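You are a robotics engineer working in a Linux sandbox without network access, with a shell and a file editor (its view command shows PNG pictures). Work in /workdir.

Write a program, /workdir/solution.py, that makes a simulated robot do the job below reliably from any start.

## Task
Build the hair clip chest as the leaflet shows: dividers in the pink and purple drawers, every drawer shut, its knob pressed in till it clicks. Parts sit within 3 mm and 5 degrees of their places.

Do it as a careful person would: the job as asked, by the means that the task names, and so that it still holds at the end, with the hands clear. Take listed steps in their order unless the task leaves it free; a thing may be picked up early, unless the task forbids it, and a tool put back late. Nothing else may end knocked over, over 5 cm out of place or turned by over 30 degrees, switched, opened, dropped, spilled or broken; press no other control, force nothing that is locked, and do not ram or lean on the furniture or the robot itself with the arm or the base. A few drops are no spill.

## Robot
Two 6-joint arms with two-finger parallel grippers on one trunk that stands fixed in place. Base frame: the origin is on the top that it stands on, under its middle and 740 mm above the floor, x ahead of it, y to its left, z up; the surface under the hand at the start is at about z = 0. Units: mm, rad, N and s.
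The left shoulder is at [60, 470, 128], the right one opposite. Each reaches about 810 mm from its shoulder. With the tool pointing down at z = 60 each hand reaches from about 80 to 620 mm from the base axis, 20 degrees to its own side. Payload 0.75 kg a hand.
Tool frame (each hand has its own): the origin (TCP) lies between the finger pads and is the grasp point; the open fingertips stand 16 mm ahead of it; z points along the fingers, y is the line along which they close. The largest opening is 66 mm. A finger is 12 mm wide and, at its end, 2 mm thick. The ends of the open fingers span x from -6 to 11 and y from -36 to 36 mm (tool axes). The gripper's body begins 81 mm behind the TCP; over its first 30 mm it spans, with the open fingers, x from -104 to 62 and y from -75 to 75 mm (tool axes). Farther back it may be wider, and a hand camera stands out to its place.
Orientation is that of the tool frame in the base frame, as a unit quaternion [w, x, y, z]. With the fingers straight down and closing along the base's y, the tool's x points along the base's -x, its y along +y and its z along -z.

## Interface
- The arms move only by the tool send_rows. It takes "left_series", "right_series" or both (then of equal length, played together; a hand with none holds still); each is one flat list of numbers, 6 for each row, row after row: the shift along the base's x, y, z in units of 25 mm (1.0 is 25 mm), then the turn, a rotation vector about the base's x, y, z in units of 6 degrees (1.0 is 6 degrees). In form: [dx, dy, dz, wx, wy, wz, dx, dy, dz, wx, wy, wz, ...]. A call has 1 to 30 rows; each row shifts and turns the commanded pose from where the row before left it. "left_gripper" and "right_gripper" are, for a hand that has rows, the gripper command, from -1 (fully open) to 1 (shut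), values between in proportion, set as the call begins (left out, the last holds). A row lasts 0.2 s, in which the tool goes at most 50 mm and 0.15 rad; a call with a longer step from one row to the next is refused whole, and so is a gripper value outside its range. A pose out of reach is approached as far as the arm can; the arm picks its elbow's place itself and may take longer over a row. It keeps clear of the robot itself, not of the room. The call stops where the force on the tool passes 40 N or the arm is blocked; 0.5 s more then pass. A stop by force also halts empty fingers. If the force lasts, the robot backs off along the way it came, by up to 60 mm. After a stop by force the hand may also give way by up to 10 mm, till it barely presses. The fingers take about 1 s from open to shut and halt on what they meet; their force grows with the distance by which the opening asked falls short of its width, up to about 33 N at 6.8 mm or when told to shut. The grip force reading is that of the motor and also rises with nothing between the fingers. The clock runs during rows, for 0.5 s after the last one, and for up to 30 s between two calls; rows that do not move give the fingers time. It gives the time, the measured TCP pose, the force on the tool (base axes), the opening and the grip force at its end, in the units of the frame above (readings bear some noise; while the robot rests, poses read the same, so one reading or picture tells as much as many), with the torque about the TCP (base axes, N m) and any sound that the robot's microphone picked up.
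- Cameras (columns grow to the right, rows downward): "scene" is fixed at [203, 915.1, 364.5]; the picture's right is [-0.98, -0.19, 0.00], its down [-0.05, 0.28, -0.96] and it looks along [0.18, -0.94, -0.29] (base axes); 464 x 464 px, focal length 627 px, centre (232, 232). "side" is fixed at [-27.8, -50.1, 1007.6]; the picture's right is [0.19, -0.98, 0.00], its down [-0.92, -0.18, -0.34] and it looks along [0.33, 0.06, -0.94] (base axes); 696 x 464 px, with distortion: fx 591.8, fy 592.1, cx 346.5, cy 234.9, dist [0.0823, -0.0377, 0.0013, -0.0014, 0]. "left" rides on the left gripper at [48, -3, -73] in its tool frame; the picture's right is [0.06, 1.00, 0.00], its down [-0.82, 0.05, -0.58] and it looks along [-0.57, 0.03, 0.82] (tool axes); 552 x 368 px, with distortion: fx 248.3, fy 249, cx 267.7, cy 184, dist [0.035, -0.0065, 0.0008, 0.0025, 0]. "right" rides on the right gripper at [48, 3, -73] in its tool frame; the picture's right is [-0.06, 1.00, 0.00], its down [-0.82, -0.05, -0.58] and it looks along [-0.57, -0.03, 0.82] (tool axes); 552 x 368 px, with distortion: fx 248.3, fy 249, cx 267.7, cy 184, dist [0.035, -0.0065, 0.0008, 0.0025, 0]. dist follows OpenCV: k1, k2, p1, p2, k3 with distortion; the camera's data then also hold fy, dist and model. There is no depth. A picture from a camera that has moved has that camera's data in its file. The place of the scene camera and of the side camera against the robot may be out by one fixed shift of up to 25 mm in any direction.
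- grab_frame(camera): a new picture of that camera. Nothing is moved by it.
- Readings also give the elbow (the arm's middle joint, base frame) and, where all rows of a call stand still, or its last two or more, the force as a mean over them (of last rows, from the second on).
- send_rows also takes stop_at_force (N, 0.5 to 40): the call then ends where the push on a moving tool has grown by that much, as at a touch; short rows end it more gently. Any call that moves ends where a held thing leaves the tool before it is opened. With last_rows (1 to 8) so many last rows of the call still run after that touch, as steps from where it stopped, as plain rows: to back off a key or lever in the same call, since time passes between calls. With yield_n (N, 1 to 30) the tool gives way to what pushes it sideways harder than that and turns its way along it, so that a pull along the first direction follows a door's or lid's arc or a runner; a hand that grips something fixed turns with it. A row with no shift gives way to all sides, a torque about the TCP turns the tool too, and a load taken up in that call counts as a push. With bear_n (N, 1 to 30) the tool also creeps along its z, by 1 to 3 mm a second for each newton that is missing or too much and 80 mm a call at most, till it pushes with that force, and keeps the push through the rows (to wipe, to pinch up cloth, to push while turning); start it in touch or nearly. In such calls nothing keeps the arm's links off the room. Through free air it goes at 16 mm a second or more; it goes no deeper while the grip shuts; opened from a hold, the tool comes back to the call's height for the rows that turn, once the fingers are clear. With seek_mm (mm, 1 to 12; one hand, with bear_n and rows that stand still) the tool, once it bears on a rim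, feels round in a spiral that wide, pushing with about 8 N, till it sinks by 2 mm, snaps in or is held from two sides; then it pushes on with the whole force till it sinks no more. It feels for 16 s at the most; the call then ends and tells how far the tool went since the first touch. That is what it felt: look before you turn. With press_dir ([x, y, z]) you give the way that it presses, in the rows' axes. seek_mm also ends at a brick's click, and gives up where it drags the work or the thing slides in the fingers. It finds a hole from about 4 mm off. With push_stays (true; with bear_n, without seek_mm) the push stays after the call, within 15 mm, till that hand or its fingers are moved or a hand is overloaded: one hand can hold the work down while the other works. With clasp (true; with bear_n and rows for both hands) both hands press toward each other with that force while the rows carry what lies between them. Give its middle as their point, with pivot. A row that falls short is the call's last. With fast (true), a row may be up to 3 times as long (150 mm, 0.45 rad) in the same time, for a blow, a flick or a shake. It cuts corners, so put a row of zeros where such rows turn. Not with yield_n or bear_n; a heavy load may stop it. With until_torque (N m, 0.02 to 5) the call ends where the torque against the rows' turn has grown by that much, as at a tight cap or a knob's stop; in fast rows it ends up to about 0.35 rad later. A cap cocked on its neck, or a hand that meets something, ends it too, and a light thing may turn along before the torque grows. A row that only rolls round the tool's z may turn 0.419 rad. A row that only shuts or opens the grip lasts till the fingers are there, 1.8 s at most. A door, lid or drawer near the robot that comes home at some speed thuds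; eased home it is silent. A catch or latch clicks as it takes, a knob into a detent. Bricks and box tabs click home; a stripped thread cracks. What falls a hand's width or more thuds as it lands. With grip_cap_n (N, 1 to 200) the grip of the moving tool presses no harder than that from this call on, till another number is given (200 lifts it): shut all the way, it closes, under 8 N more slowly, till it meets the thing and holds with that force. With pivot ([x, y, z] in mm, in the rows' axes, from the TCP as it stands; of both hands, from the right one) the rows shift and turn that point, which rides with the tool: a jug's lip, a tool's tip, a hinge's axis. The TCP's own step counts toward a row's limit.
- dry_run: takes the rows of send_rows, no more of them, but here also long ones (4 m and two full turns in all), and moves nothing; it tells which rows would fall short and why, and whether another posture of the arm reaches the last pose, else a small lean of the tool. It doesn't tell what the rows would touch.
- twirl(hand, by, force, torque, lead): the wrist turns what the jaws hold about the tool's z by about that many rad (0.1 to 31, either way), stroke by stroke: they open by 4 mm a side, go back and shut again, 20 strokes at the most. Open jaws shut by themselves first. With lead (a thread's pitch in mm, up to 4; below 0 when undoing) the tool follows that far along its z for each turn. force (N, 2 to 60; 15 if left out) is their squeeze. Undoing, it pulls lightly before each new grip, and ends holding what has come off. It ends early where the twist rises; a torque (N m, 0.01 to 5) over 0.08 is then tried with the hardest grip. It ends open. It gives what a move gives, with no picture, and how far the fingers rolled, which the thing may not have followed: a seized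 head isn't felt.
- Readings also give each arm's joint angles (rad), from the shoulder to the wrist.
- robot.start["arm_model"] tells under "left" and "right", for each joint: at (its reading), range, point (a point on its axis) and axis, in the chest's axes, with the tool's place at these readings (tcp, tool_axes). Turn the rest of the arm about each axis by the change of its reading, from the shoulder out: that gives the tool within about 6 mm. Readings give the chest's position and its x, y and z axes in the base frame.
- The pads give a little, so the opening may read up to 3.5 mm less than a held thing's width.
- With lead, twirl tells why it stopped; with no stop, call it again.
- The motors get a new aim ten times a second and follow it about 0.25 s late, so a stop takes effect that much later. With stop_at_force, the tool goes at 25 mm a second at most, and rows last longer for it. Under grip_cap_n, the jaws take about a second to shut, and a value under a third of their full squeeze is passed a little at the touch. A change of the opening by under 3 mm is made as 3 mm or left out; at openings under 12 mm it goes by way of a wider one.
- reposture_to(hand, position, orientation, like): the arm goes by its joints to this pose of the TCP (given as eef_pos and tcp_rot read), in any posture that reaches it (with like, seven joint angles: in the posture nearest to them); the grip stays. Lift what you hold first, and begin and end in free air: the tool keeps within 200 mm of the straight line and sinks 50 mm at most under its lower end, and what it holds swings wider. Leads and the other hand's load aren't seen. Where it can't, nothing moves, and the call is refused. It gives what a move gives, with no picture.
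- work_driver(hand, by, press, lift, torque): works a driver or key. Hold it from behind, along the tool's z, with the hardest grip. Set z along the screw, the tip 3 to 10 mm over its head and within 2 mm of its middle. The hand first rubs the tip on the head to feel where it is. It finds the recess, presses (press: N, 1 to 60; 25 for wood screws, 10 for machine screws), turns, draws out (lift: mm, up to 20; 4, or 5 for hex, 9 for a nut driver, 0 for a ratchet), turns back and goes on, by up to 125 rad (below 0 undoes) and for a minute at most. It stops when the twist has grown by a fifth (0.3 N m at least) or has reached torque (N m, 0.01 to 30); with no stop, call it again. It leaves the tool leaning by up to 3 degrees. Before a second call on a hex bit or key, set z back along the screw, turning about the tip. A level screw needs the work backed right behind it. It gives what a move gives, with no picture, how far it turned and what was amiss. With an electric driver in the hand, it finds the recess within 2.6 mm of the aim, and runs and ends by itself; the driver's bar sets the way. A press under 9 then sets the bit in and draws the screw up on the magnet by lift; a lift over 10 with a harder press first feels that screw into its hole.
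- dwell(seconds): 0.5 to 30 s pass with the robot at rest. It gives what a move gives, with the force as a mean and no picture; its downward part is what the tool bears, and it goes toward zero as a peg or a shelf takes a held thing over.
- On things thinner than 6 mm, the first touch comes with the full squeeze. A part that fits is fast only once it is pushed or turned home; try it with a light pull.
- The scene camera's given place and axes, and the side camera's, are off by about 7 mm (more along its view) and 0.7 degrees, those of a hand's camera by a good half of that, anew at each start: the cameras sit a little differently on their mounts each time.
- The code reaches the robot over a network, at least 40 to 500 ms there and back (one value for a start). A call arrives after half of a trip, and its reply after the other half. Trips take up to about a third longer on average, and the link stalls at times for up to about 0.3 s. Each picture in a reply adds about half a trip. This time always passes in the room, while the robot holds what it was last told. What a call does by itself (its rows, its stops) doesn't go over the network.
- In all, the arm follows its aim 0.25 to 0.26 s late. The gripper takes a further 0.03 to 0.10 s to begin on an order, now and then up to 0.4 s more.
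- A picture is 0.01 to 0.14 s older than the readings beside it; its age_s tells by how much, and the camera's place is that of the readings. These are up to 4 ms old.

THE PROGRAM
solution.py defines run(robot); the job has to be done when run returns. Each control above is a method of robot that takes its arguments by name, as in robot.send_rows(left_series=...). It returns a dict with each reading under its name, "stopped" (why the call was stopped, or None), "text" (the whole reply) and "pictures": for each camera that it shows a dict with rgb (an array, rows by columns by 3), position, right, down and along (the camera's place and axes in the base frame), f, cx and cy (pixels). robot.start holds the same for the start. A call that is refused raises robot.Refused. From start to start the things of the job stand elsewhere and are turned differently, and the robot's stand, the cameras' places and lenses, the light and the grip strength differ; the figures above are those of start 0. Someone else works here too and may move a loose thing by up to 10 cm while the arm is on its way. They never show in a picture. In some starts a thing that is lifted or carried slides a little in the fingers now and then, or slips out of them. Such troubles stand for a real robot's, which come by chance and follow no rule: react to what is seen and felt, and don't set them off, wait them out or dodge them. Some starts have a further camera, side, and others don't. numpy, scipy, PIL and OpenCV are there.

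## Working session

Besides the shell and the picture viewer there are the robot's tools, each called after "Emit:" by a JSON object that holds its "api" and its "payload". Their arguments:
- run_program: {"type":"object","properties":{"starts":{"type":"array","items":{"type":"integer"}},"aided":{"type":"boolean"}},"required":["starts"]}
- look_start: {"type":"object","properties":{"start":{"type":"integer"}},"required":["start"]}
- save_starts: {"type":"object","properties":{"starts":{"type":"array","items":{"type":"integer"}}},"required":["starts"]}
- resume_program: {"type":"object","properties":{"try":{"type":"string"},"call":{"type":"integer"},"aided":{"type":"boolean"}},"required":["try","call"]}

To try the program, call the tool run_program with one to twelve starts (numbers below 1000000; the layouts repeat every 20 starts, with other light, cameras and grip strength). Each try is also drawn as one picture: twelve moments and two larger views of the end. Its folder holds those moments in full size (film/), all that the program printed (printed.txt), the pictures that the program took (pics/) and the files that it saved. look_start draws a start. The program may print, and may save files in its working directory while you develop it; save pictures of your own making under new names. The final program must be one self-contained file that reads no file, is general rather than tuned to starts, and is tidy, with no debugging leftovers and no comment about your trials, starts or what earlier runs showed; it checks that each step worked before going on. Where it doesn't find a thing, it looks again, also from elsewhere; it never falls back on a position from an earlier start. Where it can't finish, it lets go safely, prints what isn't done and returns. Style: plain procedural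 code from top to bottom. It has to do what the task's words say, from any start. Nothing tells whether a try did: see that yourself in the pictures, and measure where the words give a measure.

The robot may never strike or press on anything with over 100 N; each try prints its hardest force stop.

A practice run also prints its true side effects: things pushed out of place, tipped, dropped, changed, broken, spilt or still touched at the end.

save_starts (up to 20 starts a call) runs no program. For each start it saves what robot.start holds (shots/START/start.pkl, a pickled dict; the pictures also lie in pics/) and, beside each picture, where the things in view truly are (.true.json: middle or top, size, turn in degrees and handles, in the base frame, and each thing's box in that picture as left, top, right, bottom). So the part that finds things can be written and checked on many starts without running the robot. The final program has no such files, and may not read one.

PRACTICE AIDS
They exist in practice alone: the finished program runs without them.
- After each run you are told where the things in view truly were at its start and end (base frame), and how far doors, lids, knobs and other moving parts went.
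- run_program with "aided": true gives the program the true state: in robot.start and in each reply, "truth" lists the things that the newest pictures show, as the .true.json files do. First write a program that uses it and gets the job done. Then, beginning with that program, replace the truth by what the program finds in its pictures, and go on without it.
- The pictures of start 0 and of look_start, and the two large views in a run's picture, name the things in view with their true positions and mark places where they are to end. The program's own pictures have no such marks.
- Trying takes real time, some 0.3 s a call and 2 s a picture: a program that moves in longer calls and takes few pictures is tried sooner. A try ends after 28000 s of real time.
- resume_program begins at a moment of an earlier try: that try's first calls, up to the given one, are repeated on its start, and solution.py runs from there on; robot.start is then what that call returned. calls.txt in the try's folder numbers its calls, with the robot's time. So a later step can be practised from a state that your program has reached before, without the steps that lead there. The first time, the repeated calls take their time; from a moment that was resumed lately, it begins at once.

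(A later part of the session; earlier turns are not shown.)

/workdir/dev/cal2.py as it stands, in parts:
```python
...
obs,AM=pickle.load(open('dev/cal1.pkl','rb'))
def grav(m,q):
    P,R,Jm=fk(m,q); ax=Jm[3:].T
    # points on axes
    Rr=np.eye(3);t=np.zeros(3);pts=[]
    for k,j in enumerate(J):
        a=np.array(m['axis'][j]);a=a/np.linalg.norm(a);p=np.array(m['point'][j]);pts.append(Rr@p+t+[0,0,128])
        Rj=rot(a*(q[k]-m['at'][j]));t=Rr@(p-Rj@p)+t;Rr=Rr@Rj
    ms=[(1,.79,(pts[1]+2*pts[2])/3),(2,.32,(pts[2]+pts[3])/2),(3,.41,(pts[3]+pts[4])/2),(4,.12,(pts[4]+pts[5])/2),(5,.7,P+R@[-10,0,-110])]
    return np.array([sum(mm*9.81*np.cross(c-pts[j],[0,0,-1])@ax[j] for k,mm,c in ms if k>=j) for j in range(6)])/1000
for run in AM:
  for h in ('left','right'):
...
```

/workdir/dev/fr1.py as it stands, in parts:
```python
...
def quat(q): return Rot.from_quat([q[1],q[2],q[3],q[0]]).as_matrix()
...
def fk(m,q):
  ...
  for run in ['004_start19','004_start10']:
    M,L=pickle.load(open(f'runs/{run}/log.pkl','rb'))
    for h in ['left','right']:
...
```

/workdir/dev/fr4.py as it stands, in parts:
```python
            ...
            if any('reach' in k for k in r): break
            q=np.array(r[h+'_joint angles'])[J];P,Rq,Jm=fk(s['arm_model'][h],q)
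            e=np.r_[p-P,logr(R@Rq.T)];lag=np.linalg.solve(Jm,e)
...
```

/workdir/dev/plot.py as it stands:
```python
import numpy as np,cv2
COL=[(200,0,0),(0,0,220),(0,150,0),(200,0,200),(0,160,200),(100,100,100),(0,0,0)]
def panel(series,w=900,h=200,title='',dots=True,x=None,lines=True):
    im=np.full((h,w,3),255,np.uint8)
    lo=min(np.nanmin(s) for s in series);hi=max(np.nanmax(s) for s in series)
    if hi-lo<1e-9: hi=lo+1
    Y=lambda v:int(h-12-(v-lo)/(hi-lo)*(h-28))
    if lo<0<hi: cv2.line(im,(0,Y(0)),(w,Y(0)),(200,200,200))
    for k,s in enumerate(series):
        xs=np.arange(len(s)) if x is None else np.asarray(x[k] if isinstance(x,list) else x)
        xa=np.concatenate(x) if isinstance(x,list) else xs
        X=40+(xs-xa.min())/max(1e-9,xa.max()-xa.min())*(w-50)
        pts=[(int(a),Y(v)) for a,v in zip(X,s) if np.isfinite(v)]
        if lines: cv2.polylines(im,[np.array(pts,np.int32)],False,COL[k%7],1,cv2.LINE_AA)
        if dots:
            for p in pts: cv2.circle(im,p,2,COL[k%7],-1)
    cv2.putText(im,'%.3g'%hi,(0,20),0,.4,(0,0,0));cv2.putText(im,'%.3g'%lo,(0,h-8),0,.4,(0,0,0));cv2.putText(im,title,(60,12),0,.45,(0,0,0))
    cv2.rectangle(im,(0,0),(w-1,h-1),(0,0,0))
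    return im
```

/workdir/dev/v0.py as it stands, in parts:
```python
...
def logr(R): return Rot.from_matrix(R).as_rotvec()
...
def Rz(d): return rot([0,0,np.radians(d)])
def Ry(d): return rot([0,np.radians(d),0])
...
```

View /workdir/v/a.jpg

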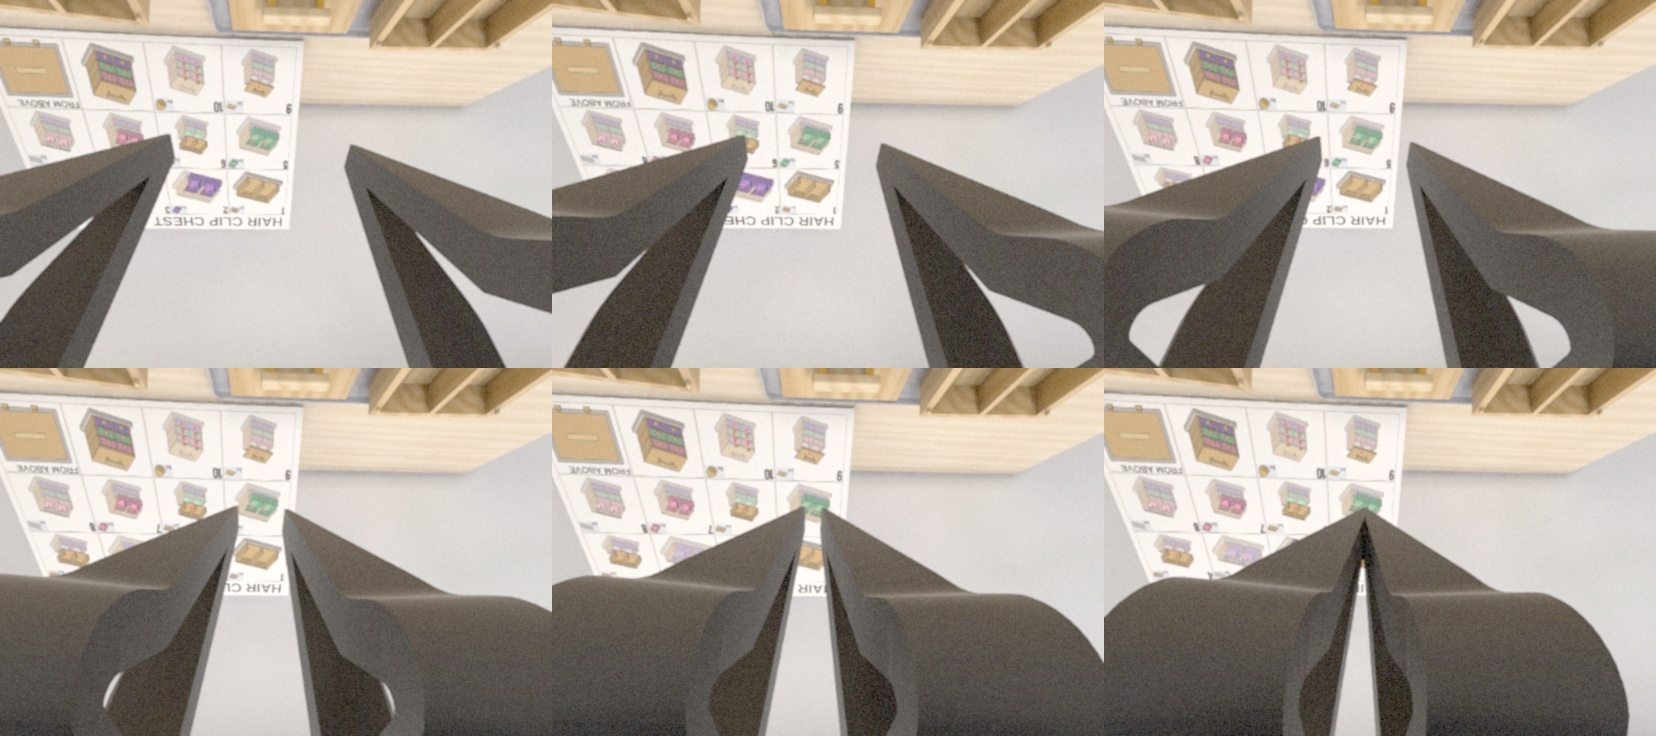

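```bash
cd /workdir; cat > dev/fr5.py <<'EOF'
from fr1 import *
from plot import *
cols=[]
for h in ['left','right']:
    M,L=pickle.load(open(f'runs/005_start19/log.pkl','rb'))
    Q=[];D=[];C=[]
    for i,(cmd,r,st) in enumerate(L[:127]):
        q=np.array(r[h+'_joint angles'])[J]
        P,R,Jm=fk(M[h],q)
        p=np.array(r[h+'_eef_pos']);Rr=quat(r[h+'_tcp_rot'])
        e=np.r_[p-P,Rot.from_matrix(Rr@R.T).as_rotvec()]
        D.append(q*1000+np.linalg.solve(Jm,e)*1000);Q.append(q*1000)
    Q=np.array(Q);D=np.array(D)
    cols.append(np.vstack([panel([Q[:70,j]-Q[0,j],D[:70,j]-Q[0,j]],h=130,title=f'{h} j{j} encoder(blue) from tcp(red)') for j in (0,1,3,5)]))
    print(np.std(D-Q,0),np.std(np.diff(D-Q,axis=0),0)/1.41)
cv2.imwrite('v/a.png',np.hstack(cols))
EOF
python3 dev/fr5.py
```

```text
[0.76 0.78 0.99 1.04 1.06 0.92] [0.66 0.7  0.97 0.6  0.93 0.73]
[0.74 0.82 1.08 0.69 1.22 1.1 ] [0.6  0.61 0.9  0.51 1.01 0.72]
```

View /workdir/v/a.png

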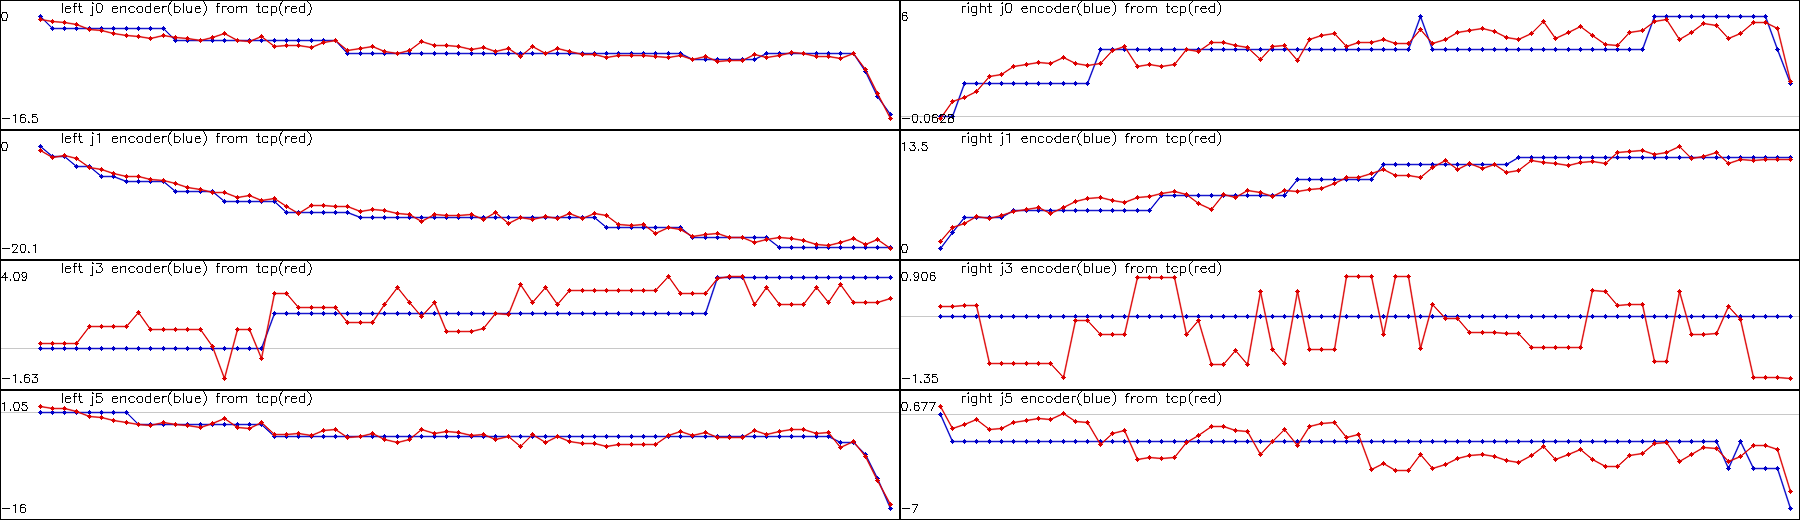

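```bash
cd /workdir; cat > solution.py <<'EOF'
import sys; sys.path.insert(0,'/workdir/dev')
from v0 import *
from fr1 import fk,J
DOWN=np.diag([-1.,1,-1])
def run(robot):
    s=robot.start;M=s['arm_model'];log=[];cmd={};Q={}
    def ik(h,p,R,q):
        q=q.copy()
        for i in range(30):
            P,Rq,Jm=fk(M[h],q);d=np.linalg.solve(Jm,np.r_[p-P,logr(R@Rq.T)]);q+=d*min(1,.3/np.abs(d).max())
        return q if np.abs(d).max()<1e-5 else None
    def rep(h,p,R):
        q=Rot.from_matrix(R).as_quat()
        r=robot.reposture_to(hand=h,position=list(map(float,p)),orientation=[q[3],q[0],q[1],q[2]],like=s[h+'_joint angles'])
        cmd[h]=(np.array(p,float),R);Q[h]=ik(h,np.array(p,float),R,np.array(r[h+'_joint angles'])[J])
    def go(T,hold,n=None):
        kw={}
        if n is None: n=int(max(1,max(np.abs(T[h]-Q[h]).max() for h in T)/.06+1))
        n=min(n,26)
        for h in T:
            rows=[]
            for k in range(1,n+1):
                P,R,_=fk(M[h],Q[h]+(T[h]-Q[h])*k/n);p0,R0=cmd[h]
                rows+=list((P-p0)/25)+list(np.degrees(logr(R@R0.T))/6);cmd[h]=(P,R)
            kw[h+'_series']=rows+[0]*6*hold;Q[h]=T[h]
        r=robot.send_rows(**kw)
        if [v for k,v in r.items() if 'reach' in k] or r['stopped']: print(r['stopped'],[v for k,v in r.items() if 'reach' in k])
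        log.append((dict(Q),r,hold))
    rep('left',[250,300,220],DOWN);rep('right',[250,-300,220],DOWN)
    rng=np.random.default_rng(1)
    for k in range(22):
        T={}
        for h,sg in (('left',1),('right',-1)):
            q=None
            while q is None or np.abs(q-Q[h]).max()>1.4 or q[2]<.15:
                q=ik(h,np.array([rng.uniform(150,440),sg*rng.uniform(130,400),rng.uniform(120,200)]),Rz(sg*rng.uniform(-90,10))@Ry(-rng.uniform(-10,50)*(k%2))@DOWN,Q[h])
            T[h]=q
        A=np.array([.02,.05,.03,.03,.03,.03])*[1,1,1,1,1,1]
        go(T,0)
        go({h:T[h]-A for h in T},1,2)
        go({h:T[h]+A for h in T},1,2)
        go({h:T[h]-A for h in T},1,2)
        go({h:T[h]-A for h in T},3,1)
    pickle.dump((M,log),open('log.pkl','wb'))
EOF
```

```text
(no output)
```

Emit:
{"api": "run_program", "payload": {"starts": [3,7]}}

```text
start 3: the program ran to its end; ended at 214 s after 112 calls; force stops 0; side effects: none; picture: runs/007_start3/film.png
truly, at the start (base frame, mm): clip chest base middle [403.0, 19.0, 32.0], turned -83.0 degrees; chest tier middle [307.0, 385.0, 27.0], turned -90.0 degrees; chest tier middle [439.0, 385.0, 27.0], turned -90.0 degrees; chest top middle [454.0, 228.0, 22.0], turned -90.0 degrees; purple chest drawer middle [426.0, -240.0, 21.0], turned -95.0 degrees; white drawer divider middle [366.0, 283.0, 19.0], turned 0.0 degrees; purple chest drawer middle [314.0, -144.0, 21.0], turned -95.0 degrees; white drawer divider middle [366.0, 248.0, 19.0], turned 0.0 degrees; green chest drawer middle [299.0, -315.0, 21.0], turned -95.0 degrees; green chest drawer middle [434.0, -154.0, 21.0], turned -95.0 degrees; pink chest drawer middle [307.0, -230.0, 21.0], turned -95.0 degrees; white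 drawer divider middle [366.0, 213.0, 19.0], turned 0.0 degrees; pink chest drawer middle [419.0, -326.0, 21.0], turned -95.0 degrees; white drawer divider middle [366.0, 178.0, 19.0], turned 0.0 degrees; drawer knob middle [275.0, 270.0, 16.0], turned 90.0 degrees; drawer knob middle [275.0, 230.0, 16.0], turned 90.0 degrees
truly, at the end (base frame, mm): clip chest base middle [403.0, 19.0, 32.0], turned -83.0 degrees; chest tier middle [307.0, 385.0, 27.0], turned -90.0 degrees; chest tier middle [439.0, 385.0, 27.0], turned -90.0 degrees; chest top middle [454.0, 228.0, 22.0], turned -90.0 degrees; purple chest drawer middle [426.0, -240.0, 21.0], turned -95.0 degrees; white drawer divider middle [366.0, 283.0, 19.0], turned 0.0 degrees; purple chest drawer middle [314.0, -144.0, 21.0], turned -95.0 degrees; white drawer divider middle [366.0, 248.0, 19.0], turned 0.0 degrees; green chest drawer middle [299.0, -315.0, 21.0], turned -95.0 degrees; green chest drawer middle [434.0, -154.0, 21.0], turned -95.0 degrees; pink chest drawer middle [307.0, -230.0, 21.0], turned -95.0 degrees; white drawer divider middle [366.0, 213.0, 19.0], turned 0.0 degrees; pink chest drawer middle [419.0, -326.0, 21.0], turned -95.0 degrees; white drawer divider middle [366.0, 178.0, 19.0], turned 0.0 degrees; drawer knob middle [275.0, 270.0, 16.0], turned 90.0 degrees; drawer knob middle [275.0, 230.0, 16.0], turned 90.0 degrees
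stopped in row 20 (right hand): the arm was blocked (upper arm on something outside); the commanded pose is now the measured one []
stopped in row 2 (right hand): the arm was blocked (upper arm on something outside); the commanded pose is now the measured one []
stopped in row 3 (right hand): the arm was blocked (upper arm on something outside); the commanded pose is now the measured one []

start 7: the program ran to its end; ended at 225 s after 112 calls; force stops 0; side effects: none; picture: runs/007_start7/film.png
truly, at the start (base frame, mm): clip chest base middle [382.0, 32.0, 32.0], turned -167.0 degrees; chest tier middle [307.0, 385.0, 27.0], turned -90.0 degrees; chest tier middle [439.0, 385.0, 27.0], turned -90.0 degrees; chest top middle [454.0, 228.0, 22.0], turned -90.0 degrees; purple chest drawer middle [421.0, -236.0, 21.0], turned -91.0 degrees; white drawer divider middle [366.0, 283.0, 19.0], turned 0.0 degrees; purple chest drawer middle [303.0, -148.0, 21.0], turned -91.0 degrees; white drawer divider middle [366.0, 248.0, 19.0], turned 0.0 degrees; green chest drawer middle [300.0, -320.0, 21.0], turned -91.0 degrees; green chest drawer middle [423.0, -150.0, 21.0], turned -91.0 degrees; pink chest drawer middle [301.0, -234.0, 21.0], turned -91.0 degrees; white drawer divider middle [366.0, 213.0, 19.0], turned 0.0 degrees; pink chest drawer middle [420.0, -322.0, 21.0], turned -91.0 degrees; white drawer divider middle [366.0, 178.0, 19.0], turned 0.0 degrees; drawer knob middle [275.0, 270.0, 16.0], turned 90.0 degrees; drawer knob middle [275.0, 230.0, 16.0], turned 90.0 degrees
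truly, at the end (base frame, mm): clip chest base middle [382.0, 32.0, 32.0], turned -167.0 degrees; chest tier middle [307.0, 385.0, 27.0], turned -90.0 degrees; chest tier middle [439.0, 385.0, 27.0], turned -90.0 degrees; chest top middle [454.0, 228.0, 22.0], turned -90.0 degrees; purple chest drawer middle [421.0, -236.0, 21.0], turned -91.0 degrees; white drawer divider middle [366.0, 283.0, 19.0], turned 0.0 degrees; purple chest drawer middle [303.0, -148.0, 21.0], turned -91.0 degrees; white drawer divider middle [366.0, 248.0, 19.0], turned 0.0 degrees; green chest drawer middle [300.0, -320.0, 21.0], turned -91.0 degrees; green chest drawer middle [423.0, -150.0, 21.0], turned -91.0 degrees; pink chest drawer middle [301.0, -234.0, 21.0], turned -91.0 degrees; white drawer divider middle [366.0, 213.0, 19.0], turned 0.0 degrees; pink chest drawer middle [420.0, -322.0, 21.0], turned -91.0 degrees; white drawer divider middle [366.0, 178.0, 19.0], turned 0.0 degrees; drawer knob middle [275.0, 270.0, 16.0], turned 90.0 degrees; drawer knob middle [275.0, 230.0, 16.0], turned 90.0 degrees
stopped in row 20 (right hand): the arm was blocked (upper arm on something outside); the commanded pose is now the measured one []
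stopped in row 1 (right hand): the arm was blocked (upper arm on something outside); the commanded pose is now the measured one []
```

```bash
cd /workdir; cat > dev/fr6.py <<'EOF'
from v0 import *
from fr1 import fk,J
from plot import *
import sys
src=open('dev/cal2.py').read();exec(src[src.index('def grav'):src.index('for run in AM')])
def fuse(m,r,h):
    q=np.array(r[h+'_joint angles'])[J];P,R,Jm=fk(m,q)
    e=np.r_[np.array(r[h+'_eef_pos'])-P,logr(quat(r[h+'_tcp_rot'])@R.T)];w=np.array([1/.13]*3+[1/.0008]*3)
    A=np.vstack([Jm*w[:,None],np.eye(6)/.0006]);return q+np.linalg.lstsq(A,np.r_[e*w,np.zeros(6)],rcond=None)[0]
G=[[] for j in range(6)];U=[[] for j in range(6)]
for run in sys.argv[1:]:
    M,L=pickle.load(open(f'runs/{run}/log.pkl','rb'))
    for h in ('left','right'):
        lag=np.array([Q[h]-fuse(M[h],r,h) for Q,r,hold in L]).reshape(-1,5,6)*1e3
        g=np.array([grav(M[h],Q[h]) for Q,r,hold in L[::5]])
        c=(lag[:,2]+lag[:,3])/2;hw=(lag[:,2]-lag[:,3])/2
        print(run,h,'c',c.mean(0),c.std(0),'h',hw.mean(0),hw.std(0),'settle',(lag[:,4]-lag[:,3]).mean(0))
        for j in range(6):
            x=g[:,j] if j not in(0,5) else np.arange(len(g))
            G[j]+=[x];U[j]+=[(lag[:,2,j],lag[:,3,j])]
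ims=[panel([np.r_[u[0],u[1]] for u in U[j]],x=[np.r_[x,x] for x in G[j]],lines=False,h=330,w=600,title='j%d  g from %.2f to %.2f'%(j,np.min(G[j]),np.max(G[j]))) for j in range(6)]
cv2.imwrite('v/a.png',np.vstack([np.hstack(ims[:3]),np.hstack(ims[3:])]))
EOF
python3 dev/fr6.py 007_start3 007_start7
```

```text
007_start3 left c [ -84.69  -60.11   21.83   54.63   47.66 -108.91] [53.62 38.74 34.39 59.33 48.4  78.56] h [ 4.93 13.03 13.02 -8.07  1.52 10.89] [2.17 3.22 3.77 8.09 3.64 6.48] settle [ 0.44  0.52  1.58  0.1   0.4  -0.16]
007_start3 right c [  15.52 -295.55  274.1   -28.85 -101.98  136.92] [ 77.65 141.22 159.26 116.31 119.7  150.09] h [ 8.38 17.29 12.13  0.63  0.97  9.85] [ 4.43  7.39  5.94 10.25  4.9   8.8 ] settle [0.45 0.84 1.56 0.37 0.43 0.26]
007_start7 left c [ -80.52  -60.37  -14.9     9.29   72.55 -115.11] [47.31 37.28 38.39 51.5  53.56 73.22] h [ 5.11 10.38 13.75 -8.07  5.57 11.47] [2.94 5.96 6.15 8.39 5.1  7.16] settle [0.5  1.02 1.56 0.45 1.01 0.4 ]
007_start7 right c [  22.74 -268.27  232.67  -49.24 -100.31  135.51] [ 75.27 128.1  136.99 124.17 113.47 152.64] h [ 8.63 16.86 10.11  1.13  3.94  7.93] [ 4.28  6.76  6.25 10.9   6.05  8.98] settle [0.68 1.17 1.83 0.39 0.94 0.46]
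```

View /workdir/v/a.png

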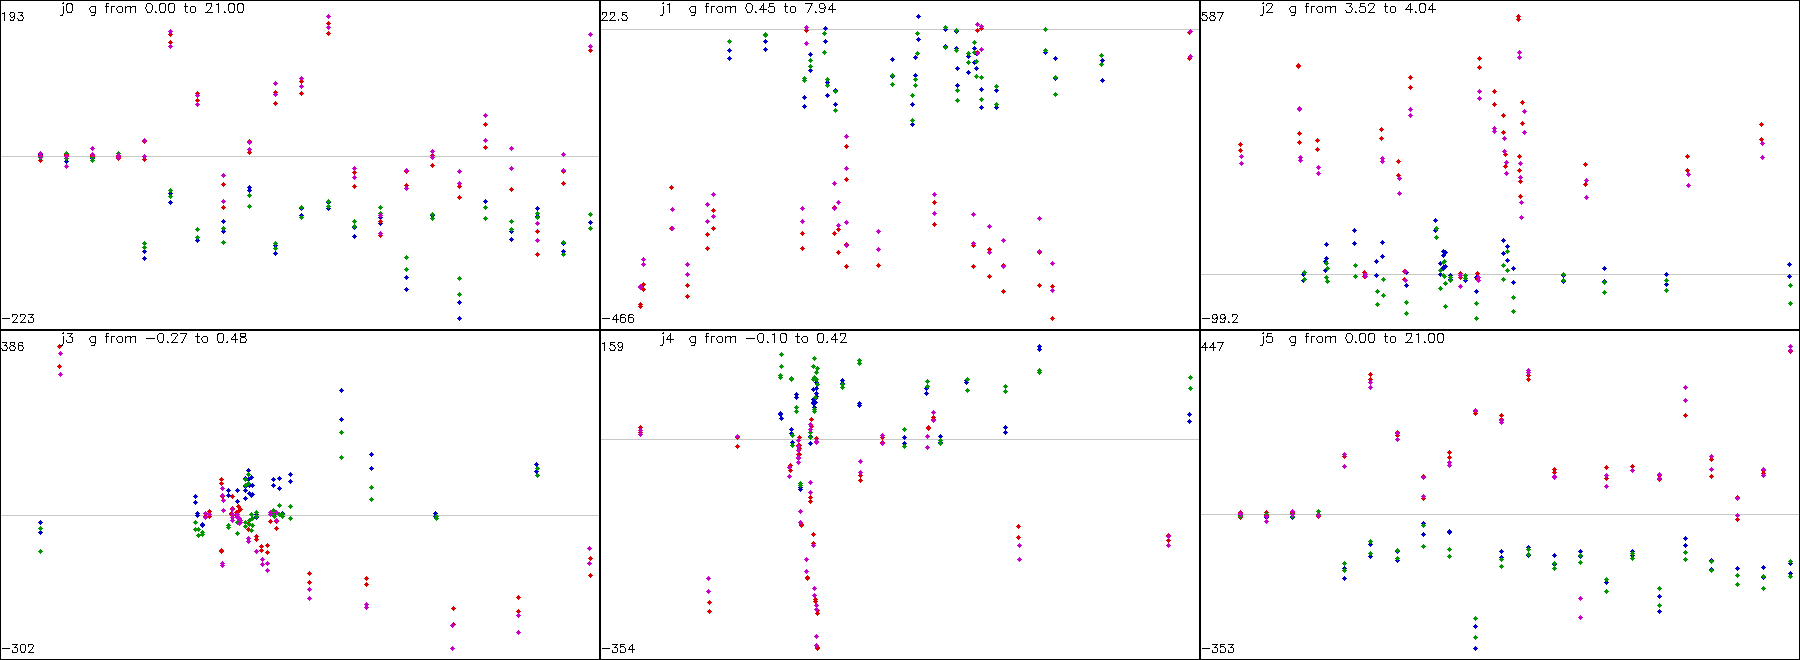

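```bash
cd /workdir; cat > dev/t.py <<'EOF'
from v0 import *
from fr1 import fk,J
for run in ('007_start3','007_start7'):
    M,L=pickle.load(open(f'runs/{run}/log.pkl','rb'))
    for i,(Q,r,hold) in enumerate(L):
        if r['stopped']: print(run,i,r['stopped'][:30],r['right_eef_pos'],r['right_elbow'],r['right_joint angles'],Q['right'],fk(M['right'],Q['right'])[0],r['right_ft_force'])
print(L[20][1]['text'])
EOF
python3 dev/t.py
```

```text
007_start3 20 stopped in row 20 (right hand) [224.5, -311.1, 211.5] [13.9, -513.9, 426.9] [0.754, -0.407, 0.0, 2.03, 0.016, 1.553, 0.581] [ 0.76 -0.68  2.28  0.    1.54  0.72] [ 173.65 -360.91  188.9 ] [0.7, 0.9, -1.7]
007_start3 24 stopped in row 2 (right hand): [237.1, -310.3, 216.0] [12.9, -514.1, 426.8] [0.747, -0.407, 0.0, 2.016, -0.016, 1.518, 0.564] [ 0.74 -0.73  2.25 -0.03  1.51  0.69] [ 186.05 -361.89  206.74] [-1.3, 0.3, 0.4]
007_start3 36 stopped in row 3 (right hand): [227.4, -294.7, 133.7] [21.8, -512.9, 428.0] [0.853, -0.386, 0.0, 2.281, -0.059, 1.168, -0.183] [ 0.78 -0.82  2.49 -0.01  1.2  -0.15] [ 183.15 -350.43  152.84] [1.8, 1.1, -0.5]
007_start7 20 stopped in row 20 (right hand) [223.7, -320.4, 211.3] [7.8, -518.1, 426.0] [0.749, -0.429, 0.0, 2.049, -0.007, 1.559, 0.581] [ 0.76 -0.68  2.28  0.    1.54  0.72] [ 173.65 -360.91  188.9 ] [-0.5, -0.8, -2.4]
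007_start7 36 stopped in row 1 (right hand): [217.1, -306.7, 133.2] [15.2, -519.9, 425.9] [0.846, -0.417, 0.0, 2.307, -0.051, 1.208, -0.194] [ 0.78 -0.82  2.49 -0.01  1.2  -0.15] [ 183.15 -350.43  152.84] [0.3, -0.2, -0.5]
t: 45.5
left_eef_pos: [349.5, 314.4, 140.9]
left_tcp_rot: [0.045, 0.09, 0.995, 0.021]
left_ft_force: [-0.5, 1.5, -0.3]
left_wrist_torque: [0.07, 0.1, 0.01]
left_width: 66.1
left_grasp_force: 0.0
left_joint angles: [0.541, -0.096, 0.0, 1.981, -0.084, 1.196, 0.389]
left_elbow: [86.1, 454.1, 431.7]
right_eef_pos: [223.7, -320.4, 211.3]
right_tcp_rot: [-0.012, -0.083, 0.996, -0.014]
right_ft_force: [-0.5, -0.8, -2.4]
right_wrist_torque: [0.05, -0.11, 0.01]
right_width: 66.1
right_grasp_force: 0.1
right_joint angles: [0.749, -0.429, 0.0, 2.049, -0.007, 1.559, 0.581]
right_elbow: [7.8, -518.1, 426.0]
left joints allow a turn about the tool's z of: [3.316, -2.618]
right joints allow a turn about the tool's z of: [2.443, -3.491]
the right upper arm leant on something, up to 62 N
chest position: [-0.0, -0.1, 128.0]
chest axes: [[1.0, 0.0, 0.0], [0.0, 1.0, -0.0001], [0.0, 0.0001, 1.0]]
hardest press of base, trunk or arm so far: 61 N
stops so far: 1
stopped in row 20 (right hand): the arm was blocked (upper arm on something outside); the commanded pose is now the measured one
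```

View /workdir/runs/007_start7/film.png

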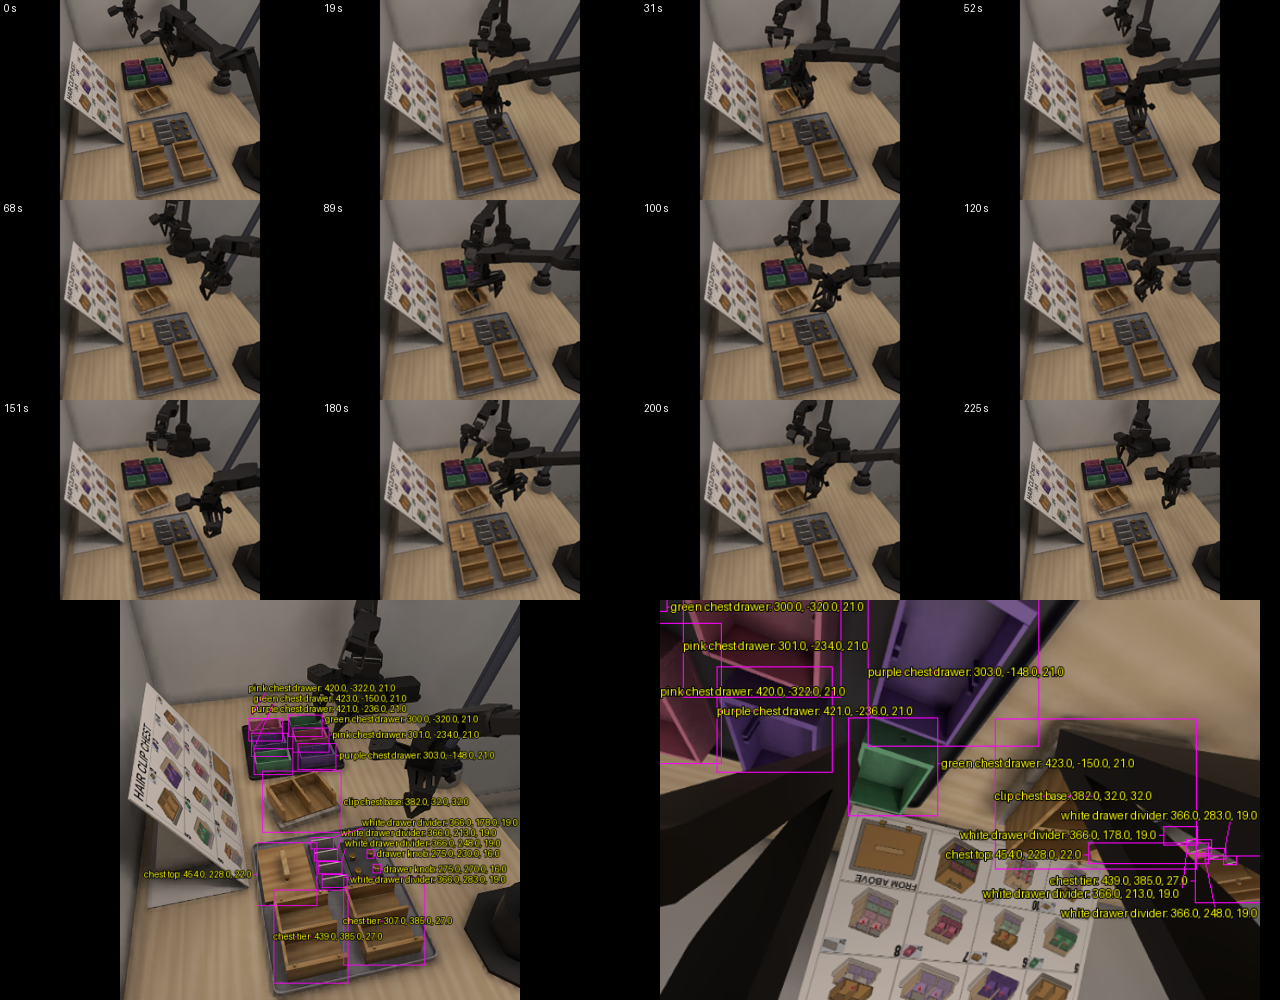

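```bash
cd /workdir; python3 - <<'EOF'
s=open('dev/fr6.py').read()
s=s.replace("        lag=np.array([Q[h]-fuse(M[h],r,h) for Q,r,hold in L]).reshape(-1,5,6)*1e3\n        g=np.array([grav(M[h],Q[h]) for Q,r,hold in L[::5]])\n",
"""        lag=[];dp=np.zeros(3);dR=np.eye(3);bad=[];g=[]
        for Q,r,hold in L:
            P,R,_=fk(M[h],Q[h]);q=fuse(M[h],r,h);Pm,Rm,Jm=fk(M[h],q)
            if r['stopped']: dp=Pm-P;dR=R.T@Rm
            lag.append(np.linalg.solve(Jm,np.r_[P+dp-Pm,logr(R@dR@Rm.T)]));bad.append(bool(r['stopped']));g.append(grav(M[h],q))
        ok=~np.array(bad).reshape(-1,5).any(1)
        lag=np.array(lag).reshape(-1,5,6)[ok]*1e3;g=np.array(g)[::5][ok]
""").replace("np.min(G[j]),np.max(G[j])","np.concatenate(G[j]).min(),np.concatenate(G[j]).max()")
open('dev/fr6.py','w').write(s)
EOF
python3 dev/fr6.py 007_start3 007_start7
```

```text
007_start3 left c [-4.67 -8.77 -1.59  5.7  -7.3  -6.  ] [4.22 6.21 4.06 4.86 5.57 5.67] h [ 1.89 15.37  5.23  2.74  4.43  1.81] [0.98 2.67 1.19 1.46 1.79 2.5 ] settle [ 0.43  0.65  1.59  0.21  0.29 -0.21]
007_start3 right c [ -0.47 -16.86   4.12  11.01 -11.91   8.77] [1.87 7.62 6.98 6.25 9.57 7.47] h [ 2.49 18.14  6.48  2.76  4.12  3.72] [1.22 3.82 2.45 1.69 2.   2.31] settle [0.41 1.06 1.47 0.34 0.34 0.21]
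007_start7 left c [-3.45 -8.85 -1.3   5.16 -4.73 -4.27] [4.63 9.84 5.86 8.62 7.6  7.54] h [ 2.28 16.26  5.19  3.28  5.48  2.35] [1.98 4.59 4.06 1.56 3.34 2.47] settle [0.51 1.13 1.51 0.49 0.93 0.35]
007_start7 right c [ -1.83 -18.56  -1.    -2.38  -0.36  -5.32] [ 4.81 14.    7.61  9.24  4.48  8.63] h [ 3.11 19.28  6.42  2.71  4.33  2.07] [2.37 3.67 3.09 1.8  2.98 3.26] settle [0.52 1.36 1.71 0.49 0.88 0.26]
```

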